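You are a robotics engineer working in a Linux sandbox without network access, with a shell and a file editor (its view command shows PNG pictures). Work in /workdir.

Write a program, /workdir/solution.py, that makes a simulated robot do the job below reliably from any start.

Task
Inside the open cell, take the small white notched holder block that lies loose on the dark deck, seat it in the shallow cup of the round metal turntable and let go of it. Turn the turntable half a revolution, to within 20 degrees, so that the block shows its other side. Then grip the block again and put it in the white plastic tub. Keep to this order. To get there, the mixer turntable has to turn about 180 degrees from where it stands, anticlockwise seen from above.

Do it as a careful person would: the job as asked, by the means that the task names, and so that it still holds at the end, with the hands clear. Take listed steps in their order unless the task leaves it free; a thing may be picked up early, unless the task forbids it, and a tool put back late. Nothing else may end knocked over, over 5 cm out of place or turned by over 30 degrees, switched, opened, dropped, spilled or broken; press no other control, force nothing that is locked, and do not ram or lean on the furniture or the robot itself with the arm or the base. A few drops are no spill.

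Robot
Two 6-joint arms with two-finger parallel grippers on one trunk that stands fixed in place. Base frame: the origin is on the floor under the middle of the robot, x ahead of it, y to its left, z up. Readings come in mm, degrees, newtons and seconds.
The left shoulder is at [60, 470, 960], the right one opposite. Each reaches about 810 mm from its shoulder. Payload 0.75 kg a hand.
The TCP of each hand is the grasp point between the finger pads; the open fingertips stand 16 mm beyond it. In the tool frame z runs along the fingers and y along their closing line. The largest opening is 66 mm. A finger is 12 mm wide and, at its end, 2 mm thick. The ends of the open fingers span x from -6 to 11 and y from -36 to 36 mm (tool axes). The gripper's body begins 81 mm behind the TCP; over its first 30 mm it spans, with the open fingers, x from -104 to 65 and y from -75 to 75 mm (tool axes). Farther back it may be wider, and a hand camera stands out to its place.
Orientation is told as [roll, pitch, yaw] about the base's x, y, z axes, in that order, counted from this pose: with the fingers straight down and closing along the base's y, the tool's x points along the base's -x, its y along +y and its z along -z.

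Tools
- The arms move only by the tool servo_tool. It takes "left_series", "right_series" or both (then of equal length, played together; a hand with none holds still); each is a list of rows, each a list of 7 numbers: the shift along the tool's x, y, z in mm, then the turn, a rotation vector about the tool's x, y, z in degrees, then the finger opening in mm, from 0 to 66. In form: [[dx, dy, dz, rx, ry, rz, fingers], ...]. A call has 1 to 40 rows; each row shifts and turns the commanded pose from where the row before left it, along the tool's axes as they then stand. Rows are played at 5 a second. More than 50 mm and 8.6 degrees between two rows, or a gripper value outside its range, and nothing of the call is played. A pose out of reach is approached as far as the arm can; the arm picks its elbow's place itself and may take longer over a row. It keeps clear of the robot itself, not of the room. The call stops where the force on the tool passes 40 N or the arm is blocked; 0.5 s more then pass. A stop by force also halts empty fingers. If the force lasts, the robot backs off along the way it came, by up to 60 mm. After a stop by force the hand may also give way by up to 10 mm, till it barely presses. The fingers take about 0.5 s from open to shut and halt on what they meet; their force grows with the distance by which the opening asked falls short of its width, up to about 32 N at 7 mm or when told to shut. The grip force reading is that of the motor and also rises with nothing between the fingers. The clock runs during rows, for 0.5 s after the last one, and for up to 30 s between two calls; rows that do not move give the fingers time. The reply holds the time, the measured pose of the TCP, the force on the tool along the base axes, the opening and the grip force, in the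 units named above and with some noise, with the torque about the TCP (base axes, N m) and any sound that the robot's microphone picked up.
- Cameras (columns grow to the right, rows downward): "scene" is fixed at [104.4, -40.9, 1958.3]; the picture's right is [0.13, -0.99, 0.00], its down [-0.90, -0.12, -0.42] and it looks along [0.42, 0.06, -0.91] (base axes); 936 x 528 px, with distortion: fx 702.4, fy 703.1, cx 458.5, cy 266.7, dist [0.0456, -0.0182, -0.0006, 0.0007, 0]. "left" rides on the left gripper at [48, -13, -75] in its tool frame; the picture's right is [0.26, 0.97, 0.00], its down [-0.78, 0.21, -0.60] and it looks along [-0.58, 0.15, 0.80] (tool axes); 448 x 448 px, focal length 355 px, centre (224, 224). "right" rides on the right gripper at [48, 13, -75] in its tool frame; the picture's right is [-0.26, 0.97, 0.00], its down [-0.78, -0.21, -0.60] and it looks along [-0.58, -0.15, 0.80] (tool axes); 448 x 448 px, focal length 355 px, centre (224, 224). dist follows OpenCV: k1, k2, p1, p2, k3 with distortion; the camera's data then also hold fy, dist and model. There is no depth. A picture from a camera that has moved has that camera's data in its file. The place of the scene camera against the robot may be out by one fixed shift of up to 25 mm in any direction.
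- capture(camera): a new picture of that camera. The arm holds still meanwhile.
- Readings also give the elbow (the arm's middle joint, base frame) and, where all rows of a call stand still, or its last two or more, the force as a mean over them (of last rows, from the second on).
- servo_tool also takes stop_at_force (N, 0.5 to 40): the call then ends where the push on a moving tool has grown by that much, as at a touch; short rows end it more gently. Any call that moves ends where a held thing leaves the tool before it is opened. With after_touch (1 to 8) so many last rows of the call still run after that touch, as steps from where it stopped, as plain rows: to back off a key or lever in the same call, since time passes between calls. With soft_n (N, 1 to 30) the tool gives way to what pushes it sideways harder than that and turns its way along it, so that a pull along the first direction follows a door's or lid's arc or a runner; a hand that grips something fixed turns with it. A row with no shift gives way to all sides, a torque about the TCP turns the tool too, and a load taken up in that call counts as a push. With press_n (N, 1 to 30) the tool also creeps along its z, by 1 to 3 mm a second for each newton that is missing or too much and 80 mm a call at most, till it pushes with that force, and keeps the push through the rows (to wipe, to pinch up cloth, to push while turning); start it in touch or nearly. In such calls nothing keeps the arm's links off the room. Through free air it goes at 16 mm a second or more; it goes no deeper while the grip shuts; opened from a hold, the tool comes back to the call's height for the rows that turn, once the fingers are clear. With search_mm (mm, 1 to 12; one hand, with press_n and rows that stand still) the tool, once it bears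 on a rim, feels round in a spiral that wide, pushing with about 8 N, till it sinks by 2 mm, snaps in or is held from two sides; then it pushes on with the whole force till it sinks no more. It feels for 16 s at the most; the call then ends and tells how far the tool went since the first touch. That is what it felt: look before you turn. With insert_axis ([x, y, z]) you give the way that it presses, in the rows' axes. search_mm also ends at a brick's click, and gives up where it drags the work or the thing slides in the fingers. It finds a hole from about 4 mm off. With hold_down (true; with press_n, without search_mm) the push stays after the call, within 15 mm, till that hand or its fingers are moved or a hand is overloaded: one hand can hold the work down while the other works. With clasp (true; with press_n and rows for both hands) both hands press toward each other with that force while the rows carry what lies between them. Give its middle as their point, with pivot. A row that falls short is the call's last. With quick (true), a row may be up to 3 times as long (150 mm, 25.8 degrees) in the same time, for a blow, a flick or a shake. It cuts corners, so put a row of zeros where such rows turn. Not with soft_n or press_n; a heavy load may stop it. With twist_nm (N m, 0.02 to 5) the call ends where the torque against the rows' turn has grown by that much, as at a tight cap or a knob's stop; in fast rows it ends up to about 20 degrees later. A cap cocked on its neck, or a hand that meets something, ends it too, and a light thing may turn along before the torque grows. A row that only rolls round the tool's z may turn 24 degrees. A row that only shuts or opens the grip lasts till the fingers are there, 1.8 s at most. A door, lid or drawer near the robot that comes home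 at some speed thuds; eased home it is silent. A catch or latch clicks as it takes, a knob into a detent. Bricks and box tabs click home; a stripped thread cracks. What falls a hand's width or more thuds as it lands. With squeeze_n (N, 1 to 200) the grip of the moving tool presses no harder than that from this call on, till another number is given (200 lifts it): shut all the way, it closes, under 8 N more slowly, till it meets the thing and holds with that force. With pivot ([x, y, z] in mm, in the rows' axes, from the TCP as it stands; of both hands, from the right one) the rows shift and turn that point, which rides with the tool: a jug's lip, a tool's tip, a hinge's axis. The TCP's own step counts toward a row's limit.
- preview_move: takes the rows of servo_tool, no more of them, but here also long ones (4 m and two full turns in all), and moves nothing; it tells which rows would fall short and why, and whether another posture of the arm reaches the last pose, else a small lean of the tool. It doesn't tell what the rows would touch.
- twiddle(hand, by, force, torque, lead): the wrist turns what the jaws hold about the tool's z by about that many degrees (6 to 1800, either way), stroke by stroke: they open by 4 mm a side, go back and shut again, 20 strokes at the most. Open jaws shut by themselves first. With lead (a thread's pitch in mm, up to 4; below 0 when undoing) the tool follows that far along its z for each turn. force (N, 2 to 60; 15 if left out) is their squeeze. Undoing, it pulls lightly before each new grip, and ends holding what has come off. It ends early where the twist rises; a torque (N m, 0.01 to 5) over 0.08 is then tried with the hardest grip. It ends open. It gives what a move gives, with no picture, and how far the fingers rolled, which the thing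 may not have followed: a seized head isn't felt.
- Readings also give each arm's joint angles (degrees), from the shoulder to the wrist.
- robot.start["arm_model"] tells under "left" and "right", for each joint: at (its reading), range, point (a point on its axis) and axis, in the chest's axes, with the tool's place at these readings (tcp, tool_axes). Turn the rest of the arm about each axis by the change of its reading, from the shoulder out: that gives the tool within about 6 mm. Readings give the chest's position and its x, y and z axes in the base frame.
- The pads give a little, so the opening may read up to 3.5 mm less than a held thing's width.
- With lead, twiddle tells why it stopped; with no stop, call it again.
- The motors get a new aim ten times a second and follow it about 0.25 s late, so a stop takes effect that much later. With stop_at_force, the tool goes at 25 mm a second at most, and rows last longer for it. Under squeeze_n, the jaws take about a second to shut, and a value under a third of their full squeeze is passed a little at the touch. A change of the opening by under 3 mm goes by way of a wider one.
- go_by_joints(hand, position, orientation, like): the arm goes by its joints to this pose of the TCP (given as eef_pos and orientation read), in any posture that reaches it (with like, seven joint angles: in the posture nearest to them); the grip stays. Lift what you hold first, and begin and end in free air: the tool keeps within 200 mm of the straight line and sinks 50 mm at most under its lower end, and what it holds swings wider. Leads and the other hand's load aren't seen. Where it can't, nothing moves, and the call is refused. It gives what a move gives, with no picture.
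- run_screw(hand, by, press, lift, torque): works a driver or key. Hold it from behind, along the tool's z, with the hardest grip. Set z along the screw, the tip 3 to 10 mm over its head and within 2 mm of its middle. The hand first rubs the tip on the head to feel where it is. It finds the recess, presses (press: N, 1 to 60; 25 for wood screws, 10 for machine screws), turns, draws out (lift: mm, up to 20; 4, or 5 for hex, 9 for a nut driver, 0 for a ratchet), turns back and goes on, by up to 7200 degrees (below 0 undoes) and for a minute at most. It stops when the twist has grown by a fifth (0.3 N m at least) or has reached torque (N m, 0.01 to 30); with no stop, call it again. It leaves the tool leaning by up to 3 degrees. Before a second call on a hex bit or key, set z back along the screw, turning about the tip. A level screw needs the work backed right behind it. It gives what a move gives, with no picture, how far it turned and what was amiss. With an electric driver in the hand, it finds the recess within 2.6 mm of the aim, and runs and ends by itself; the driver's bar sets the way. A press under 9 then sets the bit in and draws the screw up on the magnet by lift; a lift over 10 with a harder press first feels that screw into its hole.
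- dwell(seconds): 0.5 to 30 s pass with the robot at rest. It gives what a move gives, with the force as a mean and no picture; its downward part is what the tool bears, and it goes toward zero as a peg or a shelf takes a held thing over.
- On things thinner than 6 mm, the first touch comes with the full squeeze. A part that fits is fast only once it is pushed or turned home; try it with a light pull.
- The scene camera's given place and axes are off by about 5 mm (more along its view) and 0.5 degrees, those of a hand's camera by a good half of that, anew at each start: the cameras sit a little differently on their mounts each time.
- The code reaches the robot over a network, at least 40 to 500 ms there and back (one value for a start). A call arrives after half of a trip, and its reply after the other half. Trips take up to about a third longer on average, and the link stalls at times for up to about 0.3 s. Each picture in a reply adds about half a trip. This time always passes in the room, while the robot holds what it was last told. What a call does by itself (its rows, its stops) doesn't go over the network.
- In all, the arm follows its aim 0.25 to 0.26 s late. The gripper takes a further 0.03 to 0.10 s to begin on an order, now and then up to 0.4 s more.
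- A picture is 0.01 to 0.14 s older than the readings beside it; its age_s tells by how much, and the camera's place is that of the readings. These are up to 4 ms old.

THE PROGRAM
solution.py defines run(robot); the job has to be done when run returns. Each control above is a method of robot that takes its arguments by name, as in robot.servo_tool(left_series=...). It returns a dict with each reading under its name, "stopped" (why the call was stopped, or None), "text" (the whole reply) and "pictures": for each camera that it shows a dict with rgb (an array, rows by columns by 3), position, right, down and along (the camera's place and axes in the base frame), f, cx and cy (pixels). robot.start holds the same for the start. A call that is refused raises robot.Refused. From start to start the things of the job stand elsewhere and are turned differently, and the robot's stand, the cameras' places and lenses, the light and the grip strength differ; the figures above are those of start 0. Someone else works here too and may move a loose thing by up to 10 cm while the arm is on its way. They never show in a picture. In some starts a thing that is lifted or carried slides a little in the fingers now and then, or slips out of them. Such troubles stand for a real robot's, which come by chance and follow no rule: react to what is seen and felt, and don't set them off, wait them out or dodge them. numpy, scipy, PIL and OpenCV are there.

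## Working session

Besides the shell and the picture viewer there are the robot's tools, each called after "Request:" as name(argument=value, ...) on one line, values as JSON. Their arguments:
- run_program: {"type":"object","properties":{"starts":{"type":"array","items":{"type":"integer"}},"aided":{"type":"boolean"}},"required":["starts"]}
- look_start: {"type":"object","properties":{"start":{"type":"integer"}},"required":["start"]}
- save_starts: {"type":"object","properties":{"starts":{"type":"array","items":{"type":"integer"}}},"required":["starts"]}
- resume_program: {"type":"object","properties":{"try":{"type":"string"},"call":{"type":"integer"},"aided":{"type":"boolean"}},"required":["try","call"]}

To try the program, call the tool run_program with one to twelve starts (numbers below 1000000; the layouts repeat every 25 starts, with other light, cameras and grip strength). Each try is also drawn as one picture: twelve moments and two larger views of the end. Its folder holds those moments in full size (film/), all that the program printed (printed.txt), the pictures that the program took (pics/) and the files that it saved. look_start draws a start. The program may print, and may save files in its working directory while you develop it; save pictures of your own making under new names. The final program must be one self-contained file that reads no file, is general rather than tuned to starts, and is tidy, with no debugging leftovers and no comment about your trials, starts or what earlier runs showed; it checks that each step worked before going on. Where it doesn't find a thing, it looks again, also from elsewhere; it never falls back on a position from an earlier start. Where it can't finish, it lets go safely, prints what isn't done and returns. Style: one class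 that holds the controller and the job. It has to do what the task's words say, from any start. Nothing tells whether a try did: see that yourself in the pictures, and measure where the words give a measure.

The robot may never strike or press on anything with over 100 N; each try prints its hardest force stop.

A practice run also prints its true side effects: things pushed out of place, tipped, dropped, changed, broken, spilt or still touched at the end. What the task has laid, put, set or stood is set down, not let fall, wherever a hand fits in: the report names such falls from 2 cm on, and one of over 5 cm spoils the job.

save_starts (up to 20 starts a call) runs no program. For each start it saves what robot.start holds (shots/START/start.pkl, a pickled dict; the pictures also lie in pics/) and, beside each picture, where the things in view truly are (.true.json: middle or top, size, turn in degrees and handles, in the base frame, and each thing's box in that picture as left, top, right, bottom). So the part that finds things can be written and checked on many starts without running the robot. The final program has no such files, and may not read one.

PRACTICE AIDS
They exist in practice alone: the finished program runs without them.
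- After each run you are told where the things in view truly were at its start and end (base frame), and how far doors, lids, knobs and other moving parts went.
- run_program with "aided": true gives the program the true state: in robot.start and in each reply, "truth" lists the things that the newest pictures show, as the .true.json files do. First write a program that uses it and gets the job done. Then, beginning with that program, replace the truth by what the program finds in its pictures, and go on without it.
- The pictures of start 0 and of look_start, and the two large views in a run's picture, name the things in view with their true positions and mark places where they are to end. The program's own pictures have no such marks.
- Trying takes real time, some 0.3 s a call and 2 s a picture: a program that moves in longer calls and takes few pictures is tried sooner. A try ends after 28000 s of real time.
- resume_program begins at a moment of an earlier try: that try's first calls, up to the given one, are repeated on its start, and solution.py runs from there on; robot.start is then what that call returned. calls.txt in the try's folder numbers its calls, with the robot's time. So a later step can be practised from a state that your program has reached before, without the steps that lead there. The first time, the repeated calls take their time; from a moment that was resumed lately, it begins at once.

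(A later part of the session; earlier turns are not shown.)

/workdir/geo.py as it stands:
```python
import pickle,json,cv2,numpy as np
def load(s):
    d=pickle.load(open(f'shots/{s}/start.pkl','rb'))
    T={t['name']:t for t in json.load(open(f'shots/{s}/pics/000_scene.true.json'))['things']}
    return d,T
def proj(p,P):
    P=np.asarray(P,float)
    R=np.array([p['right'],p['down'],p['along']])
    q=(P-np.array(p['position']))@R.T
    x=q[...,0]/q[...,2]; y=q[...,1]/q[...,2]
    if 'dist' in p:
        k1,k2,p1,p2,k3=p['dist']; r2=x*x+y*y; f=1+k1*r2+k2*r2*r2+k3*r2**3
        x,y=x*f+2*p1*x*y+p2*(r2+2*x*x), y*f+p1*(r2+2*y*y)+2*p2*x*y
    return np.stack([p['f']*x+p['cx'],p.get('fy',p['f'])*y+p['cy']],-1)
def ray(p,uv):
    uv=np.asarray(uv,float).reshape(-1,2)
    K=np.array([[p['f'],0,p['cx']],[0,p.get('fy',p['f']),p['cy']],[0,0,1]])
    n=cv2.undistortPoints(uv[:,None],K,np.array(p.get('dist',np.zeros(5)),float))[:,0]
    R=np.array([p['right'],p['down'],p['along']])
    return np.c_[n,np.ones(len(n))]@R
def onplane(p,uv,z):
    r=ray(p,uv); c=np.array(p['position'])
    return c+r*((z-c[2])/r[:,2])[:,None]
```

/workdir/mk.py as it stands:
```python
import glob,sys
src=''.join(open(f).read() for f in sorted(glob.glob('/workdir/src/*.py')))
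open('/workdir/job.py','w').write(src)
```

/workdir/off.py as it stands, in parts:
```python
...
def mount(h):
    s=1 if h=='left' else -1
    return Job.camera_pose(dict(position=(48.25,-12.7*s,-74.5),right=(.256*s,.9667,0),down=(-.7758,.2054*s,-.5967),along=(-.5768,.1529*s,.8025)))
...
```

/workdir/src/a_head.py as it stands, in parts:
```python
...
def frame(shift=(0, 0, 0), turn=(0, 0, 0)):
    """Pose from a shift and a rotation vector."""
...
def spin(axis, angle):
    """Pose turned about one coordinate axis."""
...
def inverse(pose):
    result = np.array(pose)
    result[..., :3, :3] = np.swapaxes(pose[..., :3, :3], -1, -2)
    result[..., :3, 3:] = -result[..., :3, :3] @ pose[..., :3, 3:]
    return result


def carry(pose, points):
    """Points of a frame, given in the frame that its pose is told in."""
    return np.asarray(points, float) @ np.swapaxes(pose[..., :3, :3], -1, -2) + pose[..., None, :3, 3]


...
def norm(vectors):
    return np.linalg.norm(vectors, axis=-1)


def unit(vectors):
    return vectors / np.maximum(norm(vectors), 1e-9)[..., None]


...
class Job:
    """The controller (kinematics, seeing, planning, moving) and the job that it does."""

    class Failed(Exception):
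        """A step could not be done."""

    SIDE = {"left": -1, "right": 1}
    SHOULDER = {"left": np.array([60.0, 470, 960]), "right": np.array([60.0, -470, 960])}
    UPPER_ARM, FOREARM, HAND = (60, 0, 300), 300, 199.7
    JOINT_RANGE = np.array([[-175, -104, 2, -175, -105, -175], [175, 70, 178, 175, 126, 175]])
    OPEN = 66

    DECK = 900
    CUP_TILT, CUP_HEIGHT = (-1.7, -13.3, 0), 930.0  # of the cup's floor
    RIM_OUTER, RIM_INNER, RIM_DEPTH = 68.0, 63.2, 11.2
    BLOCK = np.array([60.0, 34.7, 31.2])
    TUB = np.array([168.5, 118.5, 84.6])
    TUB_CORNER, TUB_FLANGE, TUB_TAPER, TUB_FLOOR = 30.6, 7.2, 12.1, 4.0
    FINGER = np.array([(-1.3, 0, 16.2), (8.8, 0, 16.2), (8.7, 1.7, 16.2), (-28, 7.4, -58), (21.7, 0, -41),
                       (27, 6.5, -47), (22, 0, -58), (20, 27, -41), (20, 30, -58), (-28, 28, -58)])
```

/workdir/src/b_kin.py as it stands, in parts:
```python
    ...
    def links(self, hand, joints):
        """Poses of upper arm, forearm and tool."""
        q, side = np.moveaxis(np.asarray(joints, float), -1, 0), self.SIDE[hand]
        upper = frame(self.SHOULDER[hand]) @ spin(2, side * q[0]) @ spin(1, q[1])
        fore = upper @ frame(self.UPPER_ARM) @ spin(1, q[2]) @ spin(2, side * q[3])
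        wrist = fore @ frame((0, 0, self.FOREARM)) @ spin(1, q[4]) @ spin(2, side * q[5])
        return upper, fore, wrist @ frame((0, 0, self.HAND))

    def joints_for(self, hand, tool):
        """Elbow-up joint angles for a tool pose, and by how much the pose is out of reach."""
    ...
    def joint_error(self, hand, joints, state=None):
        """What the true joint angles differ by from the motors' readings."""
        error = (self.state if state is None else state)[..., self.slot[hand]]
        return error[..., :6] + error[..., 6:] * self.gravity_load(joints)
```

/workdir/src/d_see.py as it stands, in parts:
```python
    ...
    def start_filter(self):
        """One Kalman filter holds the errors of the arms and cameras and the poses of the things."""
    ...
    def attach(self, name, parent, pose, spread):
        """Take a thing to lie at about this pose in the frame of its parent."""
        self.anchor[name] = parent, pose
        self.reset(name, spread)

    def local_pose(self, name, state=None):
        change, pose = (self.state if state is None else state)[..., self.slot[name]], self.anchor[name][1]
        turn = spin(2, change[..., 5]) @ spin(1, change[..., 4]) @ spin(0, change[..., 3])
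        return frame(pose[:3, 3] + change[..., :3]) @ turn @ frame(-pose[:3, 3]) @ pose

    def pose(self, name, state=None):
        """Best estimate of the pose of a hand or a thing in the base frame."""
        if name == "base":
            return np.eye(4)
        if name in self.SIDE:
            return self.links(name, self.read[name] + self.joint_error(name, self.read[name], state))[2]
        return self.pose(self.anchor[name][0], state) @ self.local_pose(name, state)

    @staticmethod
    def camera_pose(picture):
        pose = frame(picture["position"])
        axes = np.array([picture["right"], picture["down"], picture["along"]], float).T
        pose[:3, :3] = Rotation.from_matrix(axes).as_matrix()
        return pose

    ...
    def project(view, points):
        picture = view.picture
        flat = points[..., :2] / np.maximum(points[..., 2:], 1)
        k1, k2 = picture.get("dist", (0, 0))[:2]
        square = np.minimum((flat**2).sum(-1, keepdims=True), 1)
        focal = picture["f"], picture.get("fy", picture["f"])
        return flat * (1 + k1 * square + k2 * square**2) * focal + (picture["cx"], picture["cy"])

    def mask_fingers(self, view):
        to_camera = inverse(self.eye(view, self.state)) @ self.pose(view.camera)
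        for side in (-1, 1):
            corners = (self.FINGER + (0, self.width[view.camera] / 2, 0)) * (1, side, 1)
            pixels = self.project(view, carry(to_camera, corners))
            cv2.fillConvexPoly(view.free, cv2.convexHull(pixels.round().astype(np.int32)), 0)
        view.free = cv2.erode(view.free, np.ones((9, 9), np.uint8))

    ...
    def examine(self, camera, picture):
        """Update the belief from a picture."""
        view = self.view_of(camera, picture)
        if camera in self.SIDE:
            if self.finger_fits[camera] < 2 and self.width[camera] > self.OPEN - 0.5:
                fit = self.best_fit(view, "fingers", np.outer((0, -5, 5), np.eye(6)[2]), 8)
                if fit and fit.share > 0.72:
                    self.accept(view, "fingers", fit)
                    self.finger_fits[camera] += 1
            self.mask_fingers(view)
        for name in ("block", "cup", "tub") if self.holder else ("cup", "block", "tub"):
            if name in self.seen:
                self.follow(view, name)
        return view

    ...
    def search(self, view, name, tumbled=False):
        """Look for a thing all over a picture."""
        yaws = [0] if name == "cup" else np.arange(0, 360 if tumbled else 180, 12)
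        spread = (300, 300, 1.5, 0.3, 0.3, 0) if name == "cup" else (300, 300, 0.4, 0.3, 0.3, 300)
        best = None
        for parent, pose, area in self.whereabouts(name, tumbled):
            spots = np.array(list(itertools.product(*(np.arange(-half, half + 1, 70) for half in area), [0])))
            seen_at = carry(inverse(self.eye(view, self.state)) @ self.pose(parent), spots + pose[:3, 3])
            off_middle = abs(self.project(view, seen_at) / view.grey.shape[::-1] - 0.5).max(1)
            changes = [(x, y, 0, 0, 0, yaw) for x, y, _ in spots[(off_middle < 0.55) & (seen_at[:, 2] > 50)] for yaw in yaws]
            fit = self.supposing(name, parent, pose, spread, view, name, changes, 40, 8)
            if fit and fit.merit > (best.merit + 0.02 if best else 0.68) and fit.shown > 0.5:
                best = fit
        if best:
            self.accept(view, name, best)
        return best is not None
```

```bash
cd /workdir; sed -i 's/CUP_TILT, CUP_HEIGHT = (-1.7, -13.3, 0), 930.0/CUP_TILT, CUP_HEIGHT = (-1.8, -13.1, 0), 931.8/' src/a_head.py
python3 - <<'E'
s=open('src/a_head.py').read()
s=s.replace('''    class Failed(Exception):
        """A step could not be done."""
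''','''    class Setback(Exception):
        """An attempt went wrong, and another can be made."""

    class Failed(Exception):
        """A step cannot be done."""
''')
s=s.replace("    OPEN = 66\n",'''    FOLDED = np.array([0, -46, 110, 0, 116, 0.0])
    OPEN, AJAR, PINCH = 66, 48, 20
    FORBIDDEN = 100  # a plan that costs this much breaks a hard limit
''')
s+='''    FRONT, POSTS = -268, (-505, 515)  # the cell's opening, from the cup
    HOLE, HOLE_RADIUS, RING_RADIUS = (-1.5, 218), 90, 128  # the waste hole, from the cup

    def __init__(self, robot):
        self.robot = robot
        self.random = np.random.default_rng(0)
        self.read, self.width = {}, {}
        self.take_readings(robot.start)
        self.command = {hand: self.links(hand, self.read[hand])[2] for hand in self.SIDE}
        self.mount = {hand: inverse(self.command[hand]) @ self.camera_pose(robot.start["pictures"][hand])
                      for hand in self.SIDE}
        self.opening = dict.fromkeys(self.SIDE, self.OPEN)
        self.extra_lag = {hand: np.zeros((2, 6)) for hand in self.SIDE}
        self.finger_fits = dict.fromkeys(self.SIDE, 0)
        self.read_at_picture = {}
        self.seen = set()
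        self.hand = "left"  # the one at work
        self.holder = None  # the one that holds the block
        self.start_filter()

'''
s=s.replace("(22, 0, -58), (20, 27, -41), (20, 30, -58), (-28, 28, -58)])\n\n","(22, 0, -58), (20, 27, -41), (20, 30, -58), (-28, 28, -58)])\n")
open('src/a_head.py','w').write(s)
s=open('src/d_see.py').read()
s=s.replace('''    @staticmethod
    def pierces(''','''    def mask_arms(self, view):
        for hand in self.SIDE:
            centres, radii = self.arm_spheres(hand, self.joints(hand), self.width[hand])
            centres = carry(inverse(self.eye(view, self.state)), centres)
            for centre, radius in zip(centres, radii):
                if centre[2] > 200:
                    pixel = self.project(view, centre).round().astype(int).tolist()
                    cv2.circle(view.free, pixel, int(max(radius - 8, 8) * view.picture["f"] / centre[2]), 0, -1)

    @staticmethod
    def pierces(''')
s=s.replace('''            self.mask_fingers(view)
''','''            self.mask_fingers(view)
        else:
            self.mask_arms(view)
''')
s=s.replace("(300, 300, 1.5, 0.3, 0.3, 0)","(300, 300, 0.8, 0.3, 0.3, 0)")
open('src/d_see.py','w').write(s)
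s=open('src/b_kin.py').read()
s+='''    def joints(self, hand):
        """Best estimate of the true joint angles."""
        return self.read[hand] + self.joint_error(hand, self.read[hand])

'''
open('src/b_kin.py','w').write(s)
E
cat > src/e_plan.py <<'E'
    # ---------------------------------------------------------------- planning

    def arm_spheres(self, hand, joints, opening):
        """Centres and radii of spheres that cover fingers, gripper and arm, with a margin."""
        ridges = [((8.8, 0, 16), (21.7, 0, -41)), ((-2, 0, 16), (-23, 6, -41)),
                  ((8.8, 2.5, 16), (20, 27, -41)), ((-2, 2.5, 16), (-23, 27, -41))]
        finger = [(*np.add(tip, np.subtract(root, tip) * part), 2.5 + 3 * part)
                  for tip, root in ridges for part in (0, 0.1, 0.22, 0.37, 0.55, 0.76, 1)]
        finger += [(x, 14, z, 22) for x in (-11, 11) for z in (-52, -70)]
        spheres = [(x, side * (y + opening / 2), z, radius) for side in (-1, 1) for x, y, z, radius in finger]
        spheres += [(x, y, -96, 21) for x in np.linspace(-89, 50, 7) for y in np.linspace(-60, 60, 6)]
        spheres += [(57, self.SIDE[hand] * 15 + y, -88, 28) for y in (-9, 9)] + [(0, 0, z, 52) for z in (-135, -170, -200)]
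        spheres = np.array(spheres)
        upper, fore, tool = self.links(hand, joints)
        centres = [carry(tool, spheres[:, :3]), carry(fore, np.outer(np.arange(0, 300, 40), (0, 0, 1))),
                   carry(upper, np.outer(np.arange(140, 301, 40), (0, 0, 1)))]
        return np.concatenate(centres, -2), np.concatenate([spheres[:, 3], [58, 52] + [42] * 6, [45] * 4 + [55]])

    @staticmethod
    def wedge(first, second):
        """Signed distance from the region in which two signed distances are both negative."""
        return np.where((first > 0) & (second > 0), np.hypot(first, second), np.maximum(first, second))

    def distance(self, points, block):
        """Signed distance of points from the cell and from the things in it."""
        x, y, z = np.moveaxis(points, -1, 0)
        gaps = [z - self.DECK]
        if "cup" in self.seen:
            cup = self.pose("cup")
            x, y = x - cup[0, 3], y - cup[1, 3]
            gaps.append(self.wedge(self.FRONT - x, np.minimum(y - self.POSTS[0], self.POSTS[1] - y)))
            gaps.append(self.wedge(np.hypot(x - self.HOLE[0], y - self.HOLE[1]) - self.RING_RADIUS, z - self.DECK - 8))
            x, y, z = np.moveaxis(carry(inverse(cup), points), -1, 0)
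            radius = np.hypot(x, y)
            gaps.append(self.wedge(abs(radius - self.RIM_MIDDLE) - self.RIM_OUTER + self.RIM_MIDDLE, z - self.RIM_DEPTH))
            gaps += [self.wedge(radius - self.RIM_OUTER, z), self.wedge(radius - 76, z + 8)]
        if "tub" in self.seen:
            x, y, z = np.moveaxis(carry(inverse(self.pose("tub")), points), -1, 0)
            length, width = self.TUB[:2] / 2 - self.TUB_CORNER
            outside = self.wedge(abs(x) - length, abs(y) - width) - self.TUB_CORNER
            wall = self.TUB_TAPER + 3 + (self.TUB_FLANGE - self.TUB_TAPER - 2) * np.clip(z / self.TUB[2], 0, 1)
            gaps.append(self.wedge(np.maximum(outside, -outside - wall), z - self.TUB[2] - 3))
            gaps.append(self.wedge(outside, z - self.TUB_FLOOR))
        if block and "block" in self.seen and not self.holder:
            x, y, z = np.moveaxis(abs(carry(inverse(self.pose("block")), points)) - self.BLOCK / 2, -1, 0)
            gaps.append(self.wedge(self.wedge(x, y), z))
        return np.min(gaps, 0)

    def clearance(self, hand, joints, opening, load=None, block=True):
        """Least gap between the arm, with the block at the pose `load` in its hand, and all else."""
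        centres, radii = self.arm_spheres(hand, joints, opening)
        gap = (self.distance(centres, block) - radii).min(-1)
        if load is None:
            return gap
        corners = np.array(list(itertools.product((-1, -0.3, 0.3, 1), (-1, 0, 1), (-1, 1)))) * self.BLOCK / 2
        return np.minimum(gap, self.distance(carry(self.links(hand, joints)[2] @ load, corners), False).min(-1) - 4)

    def strain(self, hand, tools, opening, load=None, margin=0, block=True):
        """Cost of a series of tool poses (first axis): reach, posture and nearness to things."""
        joints, short = self.joints_for(hand, tools)
        beyond = np.maximum(abs(joints - self.JOINT_RANGE.mean(0)) - np.ptp(self.JOINT_RANGE, axis=0) / 2 + 6, 0)
        gap = self.clearance(hand, joints, opening, load, block) - margin
        elbow, roll, wrist = joints[..., 2], joints[..., 3], joints[..., 4]
        fault = (short + beyond.sum(-1) + np.maximum(27 - elbow, 0) + np.maximum(18 - wrist, 0) + np.maximum(-gap, 0)).max(0)
        fault += np.maximum(abs(np.diff(joints, axis=0)) - 60, 0).sum((0, -1))
        posture = (np.maximum(60 - elbow, 0) / 8) ** 2 + (np.maximum(40 - wrist, 0) / 10) ** 2 + (roll / 60) ** 2
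        near = 6 * np.exp(-np.maximum(gap, 0) / 4)
        return (fault > 0) * self.FORBIDDEN + 5 * fault + posture.max(0) + near.mean(0)

    def optimise(self, cost, size, start=None, count=200, rounds=14):
        """Least cost over the cube -1..1 by a small evolution: the choices and their cost."""
        if start is None:
            pool = self.random.uniform(-1, 1, (6 * count, size))
            pool *= self.random.random(pool.shape) > 0.15
            spreads = np.geomspace(0.4, 0.02, rounds)
        else:
            pool, spreads = np.array([start]), np.geomspace(0.15, 0.01, rounds // 2)
        costs = cost(pool)
        for k, spread in enumerate(spreads):
            elite = np.argsort(costs)[:max(4, 40 - 4 * k)]
            parents = pool[self.random.choice(elite, count)]
            children = parents + spread * self.random.normal(size=parents.shape) * (self.random.random(parents.shape) < 0.6)
            children = np.clip(children, -1, 1)
            pool, costs = np.vstack([pool[elite], children]), np.concatenate([costs[elite], cost(children)])
        return pool[costs.argmin()], costs.min()

    @staticmethod
    def backed_off(tool, up, blend, heights):
        """The tool at these heights over a pose, on a line between upright (blend -1) and along the fingers (1)."""
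        share = np.asarray(blend)[..., None] / 2 + 0.5
        way = unit((1 - share) * up - share * tool[..., :3, 2])
        return frame(np.multiply.outer(heights, way / np.maximum(way @ up, 0.5)[..., None])) @ tool

    def up(self, ground):
        return self.pose(ground)[:3, 2]

    def grasp(self, choice):
        """Tool pose in the block's frame from six choices, and its cost. The jaws close across one ridge."""
        ridge, flip, lean, side_lean, depth = np.moveaxis(choice, -1, 0)[:5]
        down = -self.pose("block")[:3, :3].T @ self.up(self.anchor["block"][0])
        tool = frame(np.multiply.outer(np.where(ridge > 0, 1, -1), (19.5, 0, 0)))
        tool = tool @ spin(1, np.degrees(np.arctan2(down[0], down[2])) + 60 * lean) @ spin(0, 25 * side_lean**3)
        tool = tool @ spin(2, 180 * (flip > 0)) @ frame(np.multiply.outer(depth, (0, 0, 4)) + (-3.7, 0, -12))
        return tool, 3 * lean**2 + 25 * abs(side_lean) ** 3 + 1.5 * (depth - 0.5) ** 2

    def pick_cost(self, hand, block, grasp, blend, ground, real=True):
        tools = self.backed_off(block @ grasp, self.up(ground), blend, (0, 15, 40, 70))
        return self.strain(hand, tools, self.OPEN, block=real)

    def placement(self, ground, choice):
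        """The block's pose at its release, from seven choices; the line that leads there; and its cost."""
        x, y, yaw, pitch, roll, gap = np.moveaxis(choice, -1, 0)[:6]
        turn = spin(2, 180 * yaw) @ spin(1, 90 * pitch**3) @ spin(0, 45 * roll**3)
        gap = 45 * np.maximum(gap, 0) ** 2
        height = abs(turn[..., 2, :3]) @ self.BLOCK / 2 + gap
        fall, tilt = height - self.BLOCK[2] / 2, np.degrees(np.arccos(np.clip(turn[..., 2, 2], -1, 1)))
        if ground == "tub":
            site, area, rise = self.pose("tub") @ frame((0, 0, self.TUB_FLOOR)), (60, 35), 104 - gap
            cost = 0.5 * fall + 1.2 * np.maximum(fall - 13, 0) + 0.05 * tilt + self.FORBIDDEN * (fall > 43)
        else:
            site, area, rise = self.pose("cup"), (0, 0), 40 + 0 * gap
            cost = tilt + 3 * gap + self.FORBIDDEN * (fall > 14)
        if ground == "base":
            site, area = frame((site[0, 3] + self.FRONT + 170, 20, self.DECK)), (75, 160)
        return site @ frame(np.stack([x * area[0], y * area[1], height], -1)) @ turn, rise, cost

    def put_cost(self, hand, ground, choice, load):
        block, rise, cost = self.placement(ground, choice)
        heights = 4.5 + np.multiply.outer(np.linspace(0, 1, 6 if ground == "tub" else 3), rise - 4.5)
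        tool = block @ inverse(load)
        way = self.backed_off(tool, self.up(ground), choice[..., 6], 1)[..., :3, 3] - tool[..., :3, 3]
        return cost + self.strain(hand, frame(heights[..., None] * way) @ tool, self.AJAR, load, block=False)

    def plan_transfer(self, hand, ground, start=None, onward=None, pick=True):
        """Choices for a grasp (6) and a placement (7) that suit each other, and their cost."""
        def cost(choice):
            grasp, total = self.grasp(choice[:, :6])
            total = total + self.put_cost(hand, ground, choice[:, 6:], inverse(grasp))
            if pick:
                total += self.pick_cost(hand, self.pose("block"), grasp, choice[:, 5], self.anchor["block"][0])
            if onward is not None:
                total += self.onward_cost(choice[:, 6:], onward)
            return total
        return self.optimise(cost, 13, start)

    def plan_put(self, hand, ground, start=None, onward=None):
        """Choices for a placement of the block as it lies in the hand, and their cost."""
        def cost(choice):
            total = self.put_cost(hand, ground, choice, self.local_pose("block"))
            if onward is not None:
                total += self.onward_cost(choice, onward)
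            return total if start is None else total + 20 * norm(choice - start)
        return self.optimise(cost, 7, start)

    def onward_cost(self, choice, grasp):
        """What it costs the right hand to take the block from a placement on the deck."""
        return self.pick_cost("right", self.placement("base", choice)[0], grasp, 0, "base", real=False)

    def stroke_poses(self, choice, angle):
        """Tool poses that pinch the rim and lead it round by the angle; the last choice shortens it."""
        place, flip, lean, side_lean, part = np.moveaxis(choice, -1, 0)
        angle = angle * np.clip(1.1 + 0.7 * part, 0, 1)
        grip = frame((0, self.RIM_MIDDLE, 3.5)) @ spin(1, 180 + 55 * lean) @ spin(0, 20 * side_lean**3)
        grip = grip @ spin(2, 180 * (flip > 0)) @ frame((-3.7, 0, -16))
        grip = frame(np.multiply.outer(5.5 * abs(grip[..., 2, 0]) + 8 * abs(grip[..., 2, 1]), (0, 0, 1))) @ grip
        return self.pose("cup") @ spin(2, 90 + 180 * place + np.multiply.outer(np.linspace(-0.5, 0.5, 13), angle)) @ grip, angle

    def plan_stroke(self, hand, angle, start=None):
        def cost(choice):
            tools, done = self.stroke_poses(choice, angle)
            lift = frame(45 * self.up("cup"))
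            series = np.concatenate([[lift @ tools[0]], tools[::3], [lift @ tools[-1]]])
            swept = carry(inverse(self.pose("cup")), self.arm_spheres(hand, self.joints_for(hand, tools[0])[0], self.PINCH)[0][:, :64])
            block = self.wedge(norm(swept[..., :2]) - norm(self.local_pose("block")[:2, 3]) - 38, swept[..., 2] - 35).min(1)
            total = self.strain(hand, series, self.PINCH, block=False) + np.where(block < 0, 50 - 5 * block, 0)
            total += 2 * choice[:, 2] ** 2 + 12 * abs(choice[:, 3]) ** 3 + 25 * (1 - done / angle)
            return total if start is None else total + 20 * norm(choice - start)
        return self.optimise(cost, 5, start)

    def plan_view(self, hand, target, distance):
        """A tool pose from which the hand's camera sees a place from about this far, or None."""
        now, load = self.joints(hand), self.local_pose("block") if self.holder == hand else None

        def tools(choice):
            heading, dip, roll, far = np.moveaxis(choice, -1, 0)
            eye = frame(target) @ spin(2, 180 * heading) @ spin(1, 147 + 28 * dip) @ spin(2, 180 * roll)
            eye = eye @ spin(0, -14 * (load is not None))
            return eye @ frame(np.multiply.outer(distance * 1.5**far, (0, 0, -1))) @ inverse(self.mount[hand])

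        def cost(choice):
            tool = tools(choice)
            travel = norm((self.joints_for(hand, tool)[0] - now) * (1, 1, 1, 0.7, 0.7, 0.4))
            return self.strain(hand, tool[None], self.OPEN, load, 35) + travel / 25 + 8 * choice[:, 3] ** 2 + 2 * (choice[:, 1] - 0.3) ** 2
        choice, total = self.optimise(cost, 4, rounds=8)
        return tools(choice) if total < self.FORBIDDEN else None

    @staticmethod
    def polyline(corners, count):
        """Points along straight legs between corners (first axis)."""
        legs = [np.linspace(a, b, count + 1)[1:] for a, b in zip(corners, corners[1:])]
        return np.concatenate([corners[:1]] + legs)

    def plan_route(self, hand, goal):
        """Joint angles along a free way to a goal; a carried block is kept from over the waste hole."""
        start, load = self.joints(hand), self.local_pose("block") if self.holder == hand else None
        opening = self.width[hand]
        ends = self.links(hand, [start, goal])[2][:, :3, 3]
        end_gaps = self.clearance(hand, np.array([start, goal]), opening, load)

        def trouble(path):
            tools = self.links(hand, path)[2]
            wanted = np.minimum(14, (end_gaps - 1 + 0.15 * norm(tools[..., None, :3, 3] - ends)).min(-1))
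            fault = np.maximum(wanted - self.clearance(hand, path, opening, load), 0).max(0)
            fault += np.maximum(min(18, start[4]) - path[..., 4], 0).max(0) + np.maximum(min(27, start[2]) - path[..., 2], 0).max(0)
            if load is None:
                return fault, 0
            block = (tools @ load)[..., :3, 3]
            over_hole = np.maximum(self.RING_RADIUS - norm(block[..., :2] - self.pose("cup")[:2, 3] - self.HOLE), 0)
            return fault, 0.3 * over_hole.max(0) + 0.1 * (block[..., 2].max(0) - block[[0, -1], ..., 2].max(0))

        def corners(choice):
            corners = np.linspace(start, goal, 4)[:, None] + np.zeros((len(choice), 1))
            corners[1:3] += np.swapaxes(choice.reshape(-1, 2, 6), 0, 1) * (25, 45, 45, 40, 40, 40)
            return np.clip(corners, *(self.JOINT_RANGE + [[3], [-3]]))

        def cost(choice):
            fault, risk = trouble(self.polyline(corners(choice), 7))
            return 5 * fault + risk + 3 * norm(choice)

        choice = np.zeros(12)
        fault, risk = trouble(self.polyline(corners(choice[None]), 16)[:, 0])
        for first in (choice, None, None):
            if fault < 2.5 and (risk < 5 or first is None):
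                break
            choice = self.optimise(cost, 12, first, count=60, rounds=14)[0]
            fault, risk = trouble(self.polyline(corners(choice[None]), 16)[:, 0])
        if fault >= 2.5:
            raise self.Setback("no free way for the arm")
        return self.polyline(corners(choice[None]), 16)[:, 0]

E
sed -i 's/RIM_OUTER, RIM_INNER, RIM_DEPTH = 68.0, 63.2, 11.2/RIM_OUTER, RIM_MIDDLE, RIM_INNER, RIM_DEPTH = 68.0, 65.6, 63.2, 11.2/' src/a_head.py
python3 mk.py; cat > tp.py <<'E'
from off import *
import sys
def world(s,block_in_cup=False):
    d,T=load(s); j=Job(SimpleNamespace(start=d)); c=T['mixer cup']['top']; t=T['plastic tub']; b=T['large syringe holder']; z=[0]*6
    j.attach('cup','base',frame((c[0]+1.4,c[1],j.CUP_HEIGHT),j.CUP_TILT),z); j.attach('tub','base',frame([*t['centre'][:2],900],(0,0,t['yaw'])),z)
    j.attach('block','base',frame([*b['centre'][:2],915.6],(0,0,b['yaw'])),z); j.seen={'cup','tub','block'}; return j
def desc(j,h,g,ch):
    G=j.grasp(ch[:6])[0]; B=j.placement(g,ch[6:])[0]; q=j.joints_for(h,B@inverse(G))[0]
    return f'lean {60*ch[2]:.0f}/{25*ch[3]**3:.0f} q4 {q[2]:.0f}'+(f' fall {B[2,3]-919.6:.0f} tilt {np.degrees(np.arccos(B[2,2])):.0f}' if g=='tub' else '')
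if __name__=='__main__':
  for s in range(int(sys.argv[1]),25,2):
    j=world(s); t0=time.process_time(); out=[]
    ch,c=j.plan_transfer('left','cup'); out.append(f'cup {c:.0f} '+desc(j,'left','cup',ch))
    j.attach('block','cup',inverse(j.pose('cup'))@j.placement('cup',ch[6:])[0],[0]*6)
    ch,c=j.plan_stroke('left',90); T,a=j.stroke_poses(ch,90); q=j.joints_for('left',T)[0]; out.append(f'stroke {c:.0f} a {a:.0f} lean {55*ch[2]:.0f}/{20*ch[3]**3:.0f} q4 {q[:,2].min():.0f}')
    ch,c=j.plan_transfer('left','tub'); out.append(f'L {c:.0f} '+desc(j,'left','tub',ch))
    if c>15:
        ch,c=j.plan_transfer('right','tub',pick=False); out.append(f'R {c:.0f} '+desc(j,'right','tub',ch))
        ch,c=j.plan_transfer('left','base',onward=j.grasp(ch[:6])[0]); out.append(f'relay {c:.0f} {j.placement("base",ch[6:])[0][:2,3].round()}')
    print(s,' | '.join(out),'%.0fs'%(time.process_time()-t0),flush=True)
E
(python3 tp.py 0 >/tmp/o1 2>&1 & python3 tp.py 1 >/tmp/o2 2>&1; wait); cat /tmp/o1 /tmp/o2 | sort -n
```

```text
                   ~~~^^^^^^^^^^^^^^^^^^^^^^^^^^
                   ~~~^^^^^^^^^^^^^^^^^^^^^^^^^^
    ^^^^^^^^^^^^^^^^^^
    ^^^^^^^^^^^^^^^^^^
    d,T=load(s); j=Job(SimpleNamespace(start=d)); c=T['mixer cup']['top']; t=T['plastic tub']; b=T['large syringe holder']; z=[0]*6
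    d,T=load(s); j=Job(SimpleNamespace(start=d)); c=T['mixer cup']['top']; t=T['plastic tub']; b=T['large syringe holder']; z=[0]*6
    j=world(s); t0=time.process_time(); out=[]
    j=world(s); t0=time.process_time(); out=[]
    self.take_readings(robot.start)
    self.take_readings(robot.start)
  File "/workdir/job.py", line 99, in __init__
  File "/workdir/job.py", line 99, in __init__
  File "/workdir/tp.py", line 12, in <module>
  File "/workdir/tp.py", line 12, in <module>
  File "/workdir/tp.py", line 4, in world
  File "/workdir/tp.py", line 4, in world
AttributeError: 'Job' object has no attribute 'take_readings'
AttributeError: 'Job' object has no attribute 'take_readings'
Traceback (most recent call last):
Traceback (most recent call last):
```

```bash
cd /workdir && ls -la . src && cat mk.py && cat src/a_head.py src/b_kin.py
```

```text
.:
total 426116
drwxr-xr-x  8 agent agent      4096 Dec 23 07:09 .
drwxr-xr-x 22 root  root       4096 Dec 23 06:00 ..
-rw-r--r--  1 agent agent      2185 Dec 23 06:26 cal.py
-rw-r--r--  1 agent agent  16274170 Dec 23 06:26 cal1.pkl
-rw-r--r--  1 agent agent      3805 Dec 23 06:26 cal1.py
-rw-r--r--  1 agent agent  43217795 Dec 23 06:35 cal2.pkl
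-rw-r--r--  1 agent agent      1264 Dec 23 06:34 cal2.py
-rw-r--r--  1 agent agent  38833691 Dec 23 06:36 cal3.pkl
-rw-r--r--  1 agent agent      1530 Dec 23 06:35 cal3.py
-rw-r--r--  1 agent agent      1105 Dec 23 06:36 cal4.py
-rw-r--r--  1 agent agent       610 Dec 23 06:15 crop.py
-rw-r--r--  1 agent agent      1340 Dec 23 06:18 exp1.py
-rw-r--r--  1 agent agent      1155 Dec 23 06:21 exp2.py
-rw-r--r--  1 agent agent      1986 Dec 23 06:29 exp3.py
-rw-r--r--  1 agent agent      1141 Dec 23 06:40 exp4.py
-rw-r--r--  1 agent agent      3879 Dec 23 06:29 exp_base.py
-rw-r--r--  1 agent agent      2034 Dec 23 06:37 fing.py
-rw-r--r--  1 agent agent       897 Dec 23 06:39 fr.py
-rw-r--r--  1 agent agent      1030 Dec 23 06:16 geo.py
-rw-r--r--  1 agent agent 204610178 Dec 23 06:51 its_block.pkl
-rw-r--r--  1 agent agent 133159333 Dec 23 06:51 its_tub.pkl
-rw-r--r--  1 agent agent     45195 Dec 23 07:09 job.py
-rw-r--r--  1 agent agent       615 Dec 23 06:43 lg.py
-rw-r--r--  1 agent agent       131 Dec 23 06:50 mk.py
-rw-r--r--  1 agent agent       584 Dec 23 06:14 mont.py
-rw-r--r--  1 agent agent      1260 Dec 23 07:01 off.py
drwxr-xr-x  2 agent agent      4096 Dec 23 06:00 pics
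-rw-r--r--  1 agent agent       814 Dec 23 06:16 rect.py
drwxr-xr-x 12 agent agent      4096 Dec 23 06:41 runs
drwxr-xr-x 42 agent agent      4096 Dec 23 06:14 shots
-rw-r--r--  1 agent agent      5020 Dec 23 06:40 solution.py
drwxr-xr-x  2 agent agent      4096 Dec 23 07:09 src
drwxr-xr-x  3 agent agent      4096 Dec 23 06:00 start0
-rw-r--r--  1 agent agent       523 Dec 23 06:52 t1.py
-rw-r--r--  1 agent agent       644 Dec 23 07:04 t10.py
-rw-r--r--  1 agent agent      3211 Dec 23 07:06 t11.py
-rw-r--r--  1 agent agent      1416 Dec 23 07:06 t12.py
-rw-r--r--  1 agent agent      1173 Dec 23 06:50 t2.py
-rw-r--r--  1 agent agent      2506 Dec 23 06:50 t3.py
-rw-r--r--  1 agent agent      1487 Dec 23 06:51 t4.py
-rw-r--r--  1 agent agent      3119 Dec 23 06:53 t5.py
-rw-r--r--  1 agent agent      2786 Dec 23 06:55 t6.py
-rw-r--r--  1 agent agent       659 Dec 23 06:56 t7.py
-rw-r--r--  1 agent agent      1118 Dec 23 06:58 t8.py
-rw-r--r--  1 agent agent      1022 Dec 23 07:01 t9.py
-rw-r--r--  1 agent agent       906 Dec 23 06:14 tab.py
-rw-r--r--  1 agent agent      1635 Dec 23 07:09 tp.py
drwxr-xr-x  2 agent agent      4096 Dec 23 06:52 v

src:
total 64
drwxr-xr-x 2 agent agent  4096 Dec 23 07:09 .
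drwxr-xr-x 8 agent agent  4096 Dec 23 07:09 ..
-rw-r--r-- 1 agent agent  4339 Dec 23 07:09 a_head.py
-rw-r--r-- 1 agent agent  2575 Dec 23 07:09 b_kin.py
-rw-r--r-- 1 agent agent  4805 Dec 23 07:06 c_shape.py
-rw-r--r-- 1 agent agent 18387 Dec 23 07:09 d_see.py
-rw-r--r-- 1 agent agent 15089 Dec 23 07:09 e_plan.py
import glob,sys
src=''.join(open(f).read() for f in sorted(glob.glob('/workdir/src/*.py')))
open('/workdir/job.py','w').write(src)
"""Seat the holder block on the mixer turntable, turn that by half a revolution, put the block in the tub.

Lengths are in mm and angles in degrees. Poses are 4 x 4 matrices; most functions take stacks of them.
"""
import itertools
from types import SimpleNamespace

import cv2
import numpy as np
from scipy.spatial import ConvexHull
from scipy.spatial.transform import Rotation


def frame(shift=(0, 0, 0), turn=(0, 0, 0)):
    """Pose from a shift and a rotation vector."""
    shift, turn = np.broadcast_arrays(np.asarray(shift, float), np.asarray(turn, float))
    pose = np.tile(np.eye(4), shift.shape[:-1] + (1, 1))
    pose[..., :3, 3] = shift
    if turn.any():
        turns = Rotation.from_rotvec(np.radians(turn).reshape(-1, 3))
        pose[..., :3, :3] = turns.as_matrix().reshape(shift.shape + (3,))
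    return pose


def spin(axis, angle):
    """Pose turned about one coordinate axis."""
    angle = np.radians(angle)
    i, j = (axis + 1) % 3, (axis + 2) % 3
    pose = np.tile(np.eye(4), np.shape(angle) + (1, 1))
    pose[..., i, i] = pose[..., j, j] = np.cos(angle)
    pose[..., j, i] = np.sin(angle)
    pose[..., i, j] = -pose[..., j, i]
    return pose


def inverse(pose):
    result = np.array(pose)
    result[..., :3, :3] = np.swapaxes(pose[..., :3, :3], -1, -2)
    result[..., :3, 3:] = -result[..., :3, :3] @ pose[..., :3, 3:]
    return result


def carry(pose, points):
    """Points of a frame, given in the frame that its pose is told in."""
    return np.asarray(points, float) @ np.swapaxes(pose[..., :3, :3], -1, -2) + pose[..., None, :3, 3]


def step(start, end):
    """Shift and rotation vector that lead from one pose to another, in the axes of the first."""
    pose = inverse(start) @ end
    turn = Rotation.from_matrix(pose[..., :3, :3].reshape(-1, 3, 3)).as_rotvec()
    return np.concatenate([pose[..., :3, 3], np.degrees(turn).reshape(pose.shape[:-2] + (3,))], -1)


def norm(vectors):
    return np.linalg.norm(vectors, axis=-1)


def unit(vectors):
    return vectors / np.maximum(norm(vectors), 1e-9)[..., None]


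def wrap(angle, period=360):
    return (angle + period / 2) % period - period / 2


class Job:
    """The controller (kinematics, seeing, planning, moving) and the job that it does."""

    class Setback(Exception):
        """An attempt went wrong, and another can be made."""

    class Failed(Exception):
        """A step cannot be done."""

    SIDE = {"left": -1, "right": 1}
    SHOULDER = {"left": np.array([60.0, 470, 960]), "right": np.array([60.0, -470, 960])}
    UPPER_ARM, FOREARM, HAND = (60, 0, 300), 300, 199.7
    JOINT_RANGE = np.array([[-175, -104, 2, -175, -105, -175], [175, 70, 178, 175, 126, 175]])
    FOLDED = np.array([0, -46, 110, 0, 116, 0.0])
    OPEN, AJAR, PINCH = 66, 48, 20
    FORBIDDEN = 100  # a plan that costs this much breaks a hard limit

    DECK = 900
    CUP_TILT, CUP_HEIGHT = (-1.8, -13.1, 0), 931.8  # of the cup's floor
    RIM_OUTER, RIM_MIDDLE, RIM_INNER, RIM_DEPTH = 68.0, 65.6, 63.2, 11.2
    BLOCK = np.array([60.0, 34.7, 31.2])
    TUB = np.array([168.5, 118.5, 84.6])
    TUB_CORNER, TUB_FLANGE, TUB_TAPER, TUB_FLOOR = 30.6, 7.2, 12.1, 4.0
    FINGER = np.array([(-1.3, 0, 16.2), (8.8, 0, 16.2), (8.7, 1.7, 16.2), (-28, 7.4, -58), (21.7, 0, -41),
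                       (27, 6.5, -47), (22, 0, -58), (20, 27, -41), (20, 30, -58), (-28, 28, -58)])
    FRONT, POSTS = -268, (-505, 515)  # the cell's opening, from the cup
    HOLE, HOLE_RADIUS, RING_RADIUS = (-1.5, 218), 90, 128  # the waste hole, from the cup

    def __init__(self, robot):
        self.robot = robot
        self.random = np.random.default_rng(0)
        self.read, self.width = {}, {}
        self.take_readings(robot.start)
        self.command = {hand: self.links(hand, self.read[hand])[2] for hand in self.SIDE}
        self.mount = {hand: inverse(self.command[hand]) @ self.camera_pose(robot.start["pictures"][hand])
                      for hand in self.SIDE}
        self.opening = dict.fromkeys(self.SIDE, self.OPEN)
        self.extra_lag = {hand: np.zeros((2, 6)) for hand in self.SIDE}
        self.finger_fits = dict.fromkeys(self.SIDE, 0)
        self.read_at_picture = {}
        self.seen = set()
        self.hand = "left"  # the one at work
        self.holder = None  # the one that holds the block
        self.start_filter()

    # ---------------------------------------------------------------- kinematics

    def links(self, hand, joints):
        """Poses of upper arm, forearm and tool."""
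        q, side = np.moveaxis(np.asarray(joints, float), -1, 0), self.SIDE[hand]
        upper = frame(self.SHOULDER[hand]) @ spin(2, side * q[0]) @ spin(1, q[1])
        fore = upper @ frame(self.UPPER_ARM) @ spin(1, q[2]) @ spin(2, side * q[3])
        wrist = fore @ frame((0, 0, self.FOREARM)) @ spin(1, q[4]) @ spin(2, side * q[5])
        return upper, fore, wrist @ frame((0, 0, self.HAND))

    def joints_for(self, hand, tool):
        """Elbow-up joint angles for a tool pose, and by how much the pose is out of reach."""
        side, upper = self.SIDE[hand], norm(self.UPPER_ARM)
        wrist = tool[..., :3, 3] - self.HAND * tool[..., :3, 2] - self.SHOULDER[hand]
        span = norm(wrist)
        heading = np.degrees(np.arctan2(wrist[..., 1], wrist[..., 0]))
        bend = np.arccos(np.clip((span**2 - upper**2 - self.FOREARM**2) / (2 * upper * self.FOREARM), -1, 1))
        lean = np.arctan2(norm(wrist[..., :2]), wrist[..., 2])
        lean = lean - np.arctan2(self.FOREARM * np.sin(bend), upper + self.FOREARM * np.cos(bend))
        crank = np.arctan2(self.UPPER_ARM[0], self.UPPER_ARM[2])
        rest = inverse(spin(2, heading) @ spin(1, np.degrees(lean + bend))) @ tool
        angles = [np.radians(side * heading), lean - crank, bend + crank,
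                  side * np.arctan2(rest[..., 1, 2], rest[..., 0, 2]),
                  np.arccos(np.clip(rest[..., 2, 2], -1, 1)),
                  side * np.arctan2(rest[..., 2, 1], -rest[..., 2, 0])]
        return np.degrees(np.stack(angles, -1)), np.maximum(span - upper - self.FOREARM, 0)

    @staticmethod
    def gravity_load(joints):
        """Rough share of the weight that each joint bears."""
        q = np.radians(np.moveaxis(joints, -1, 0))
        upper, fore, hand, none = np.sin(q[1] + 0.2), np.sin(q[1] + q[2]), np.sin(q[1] + q[2] + q[4]), 0 * q[0]
        return np.stack([none, 0.55 * upper + 0.35 * fore + 0.1 * hand, 0.8 * fore + 0.2 * hand, none, hand, none], -1)

    def joint_error(self, hand, joints, state=None):
        """What the true joint angles differ by from the motors' readings."""
        error = (self.state if state is None else state)[..., self.slot[hand]]
        return error[..., :6] + error[..., 6:] * self.gravity_load(joints)

    def joints(self, hand):
        """Best estimate of the true joint angles."""
        return self.read[hand] + self.joint_error(hand, self.read[hand])
```

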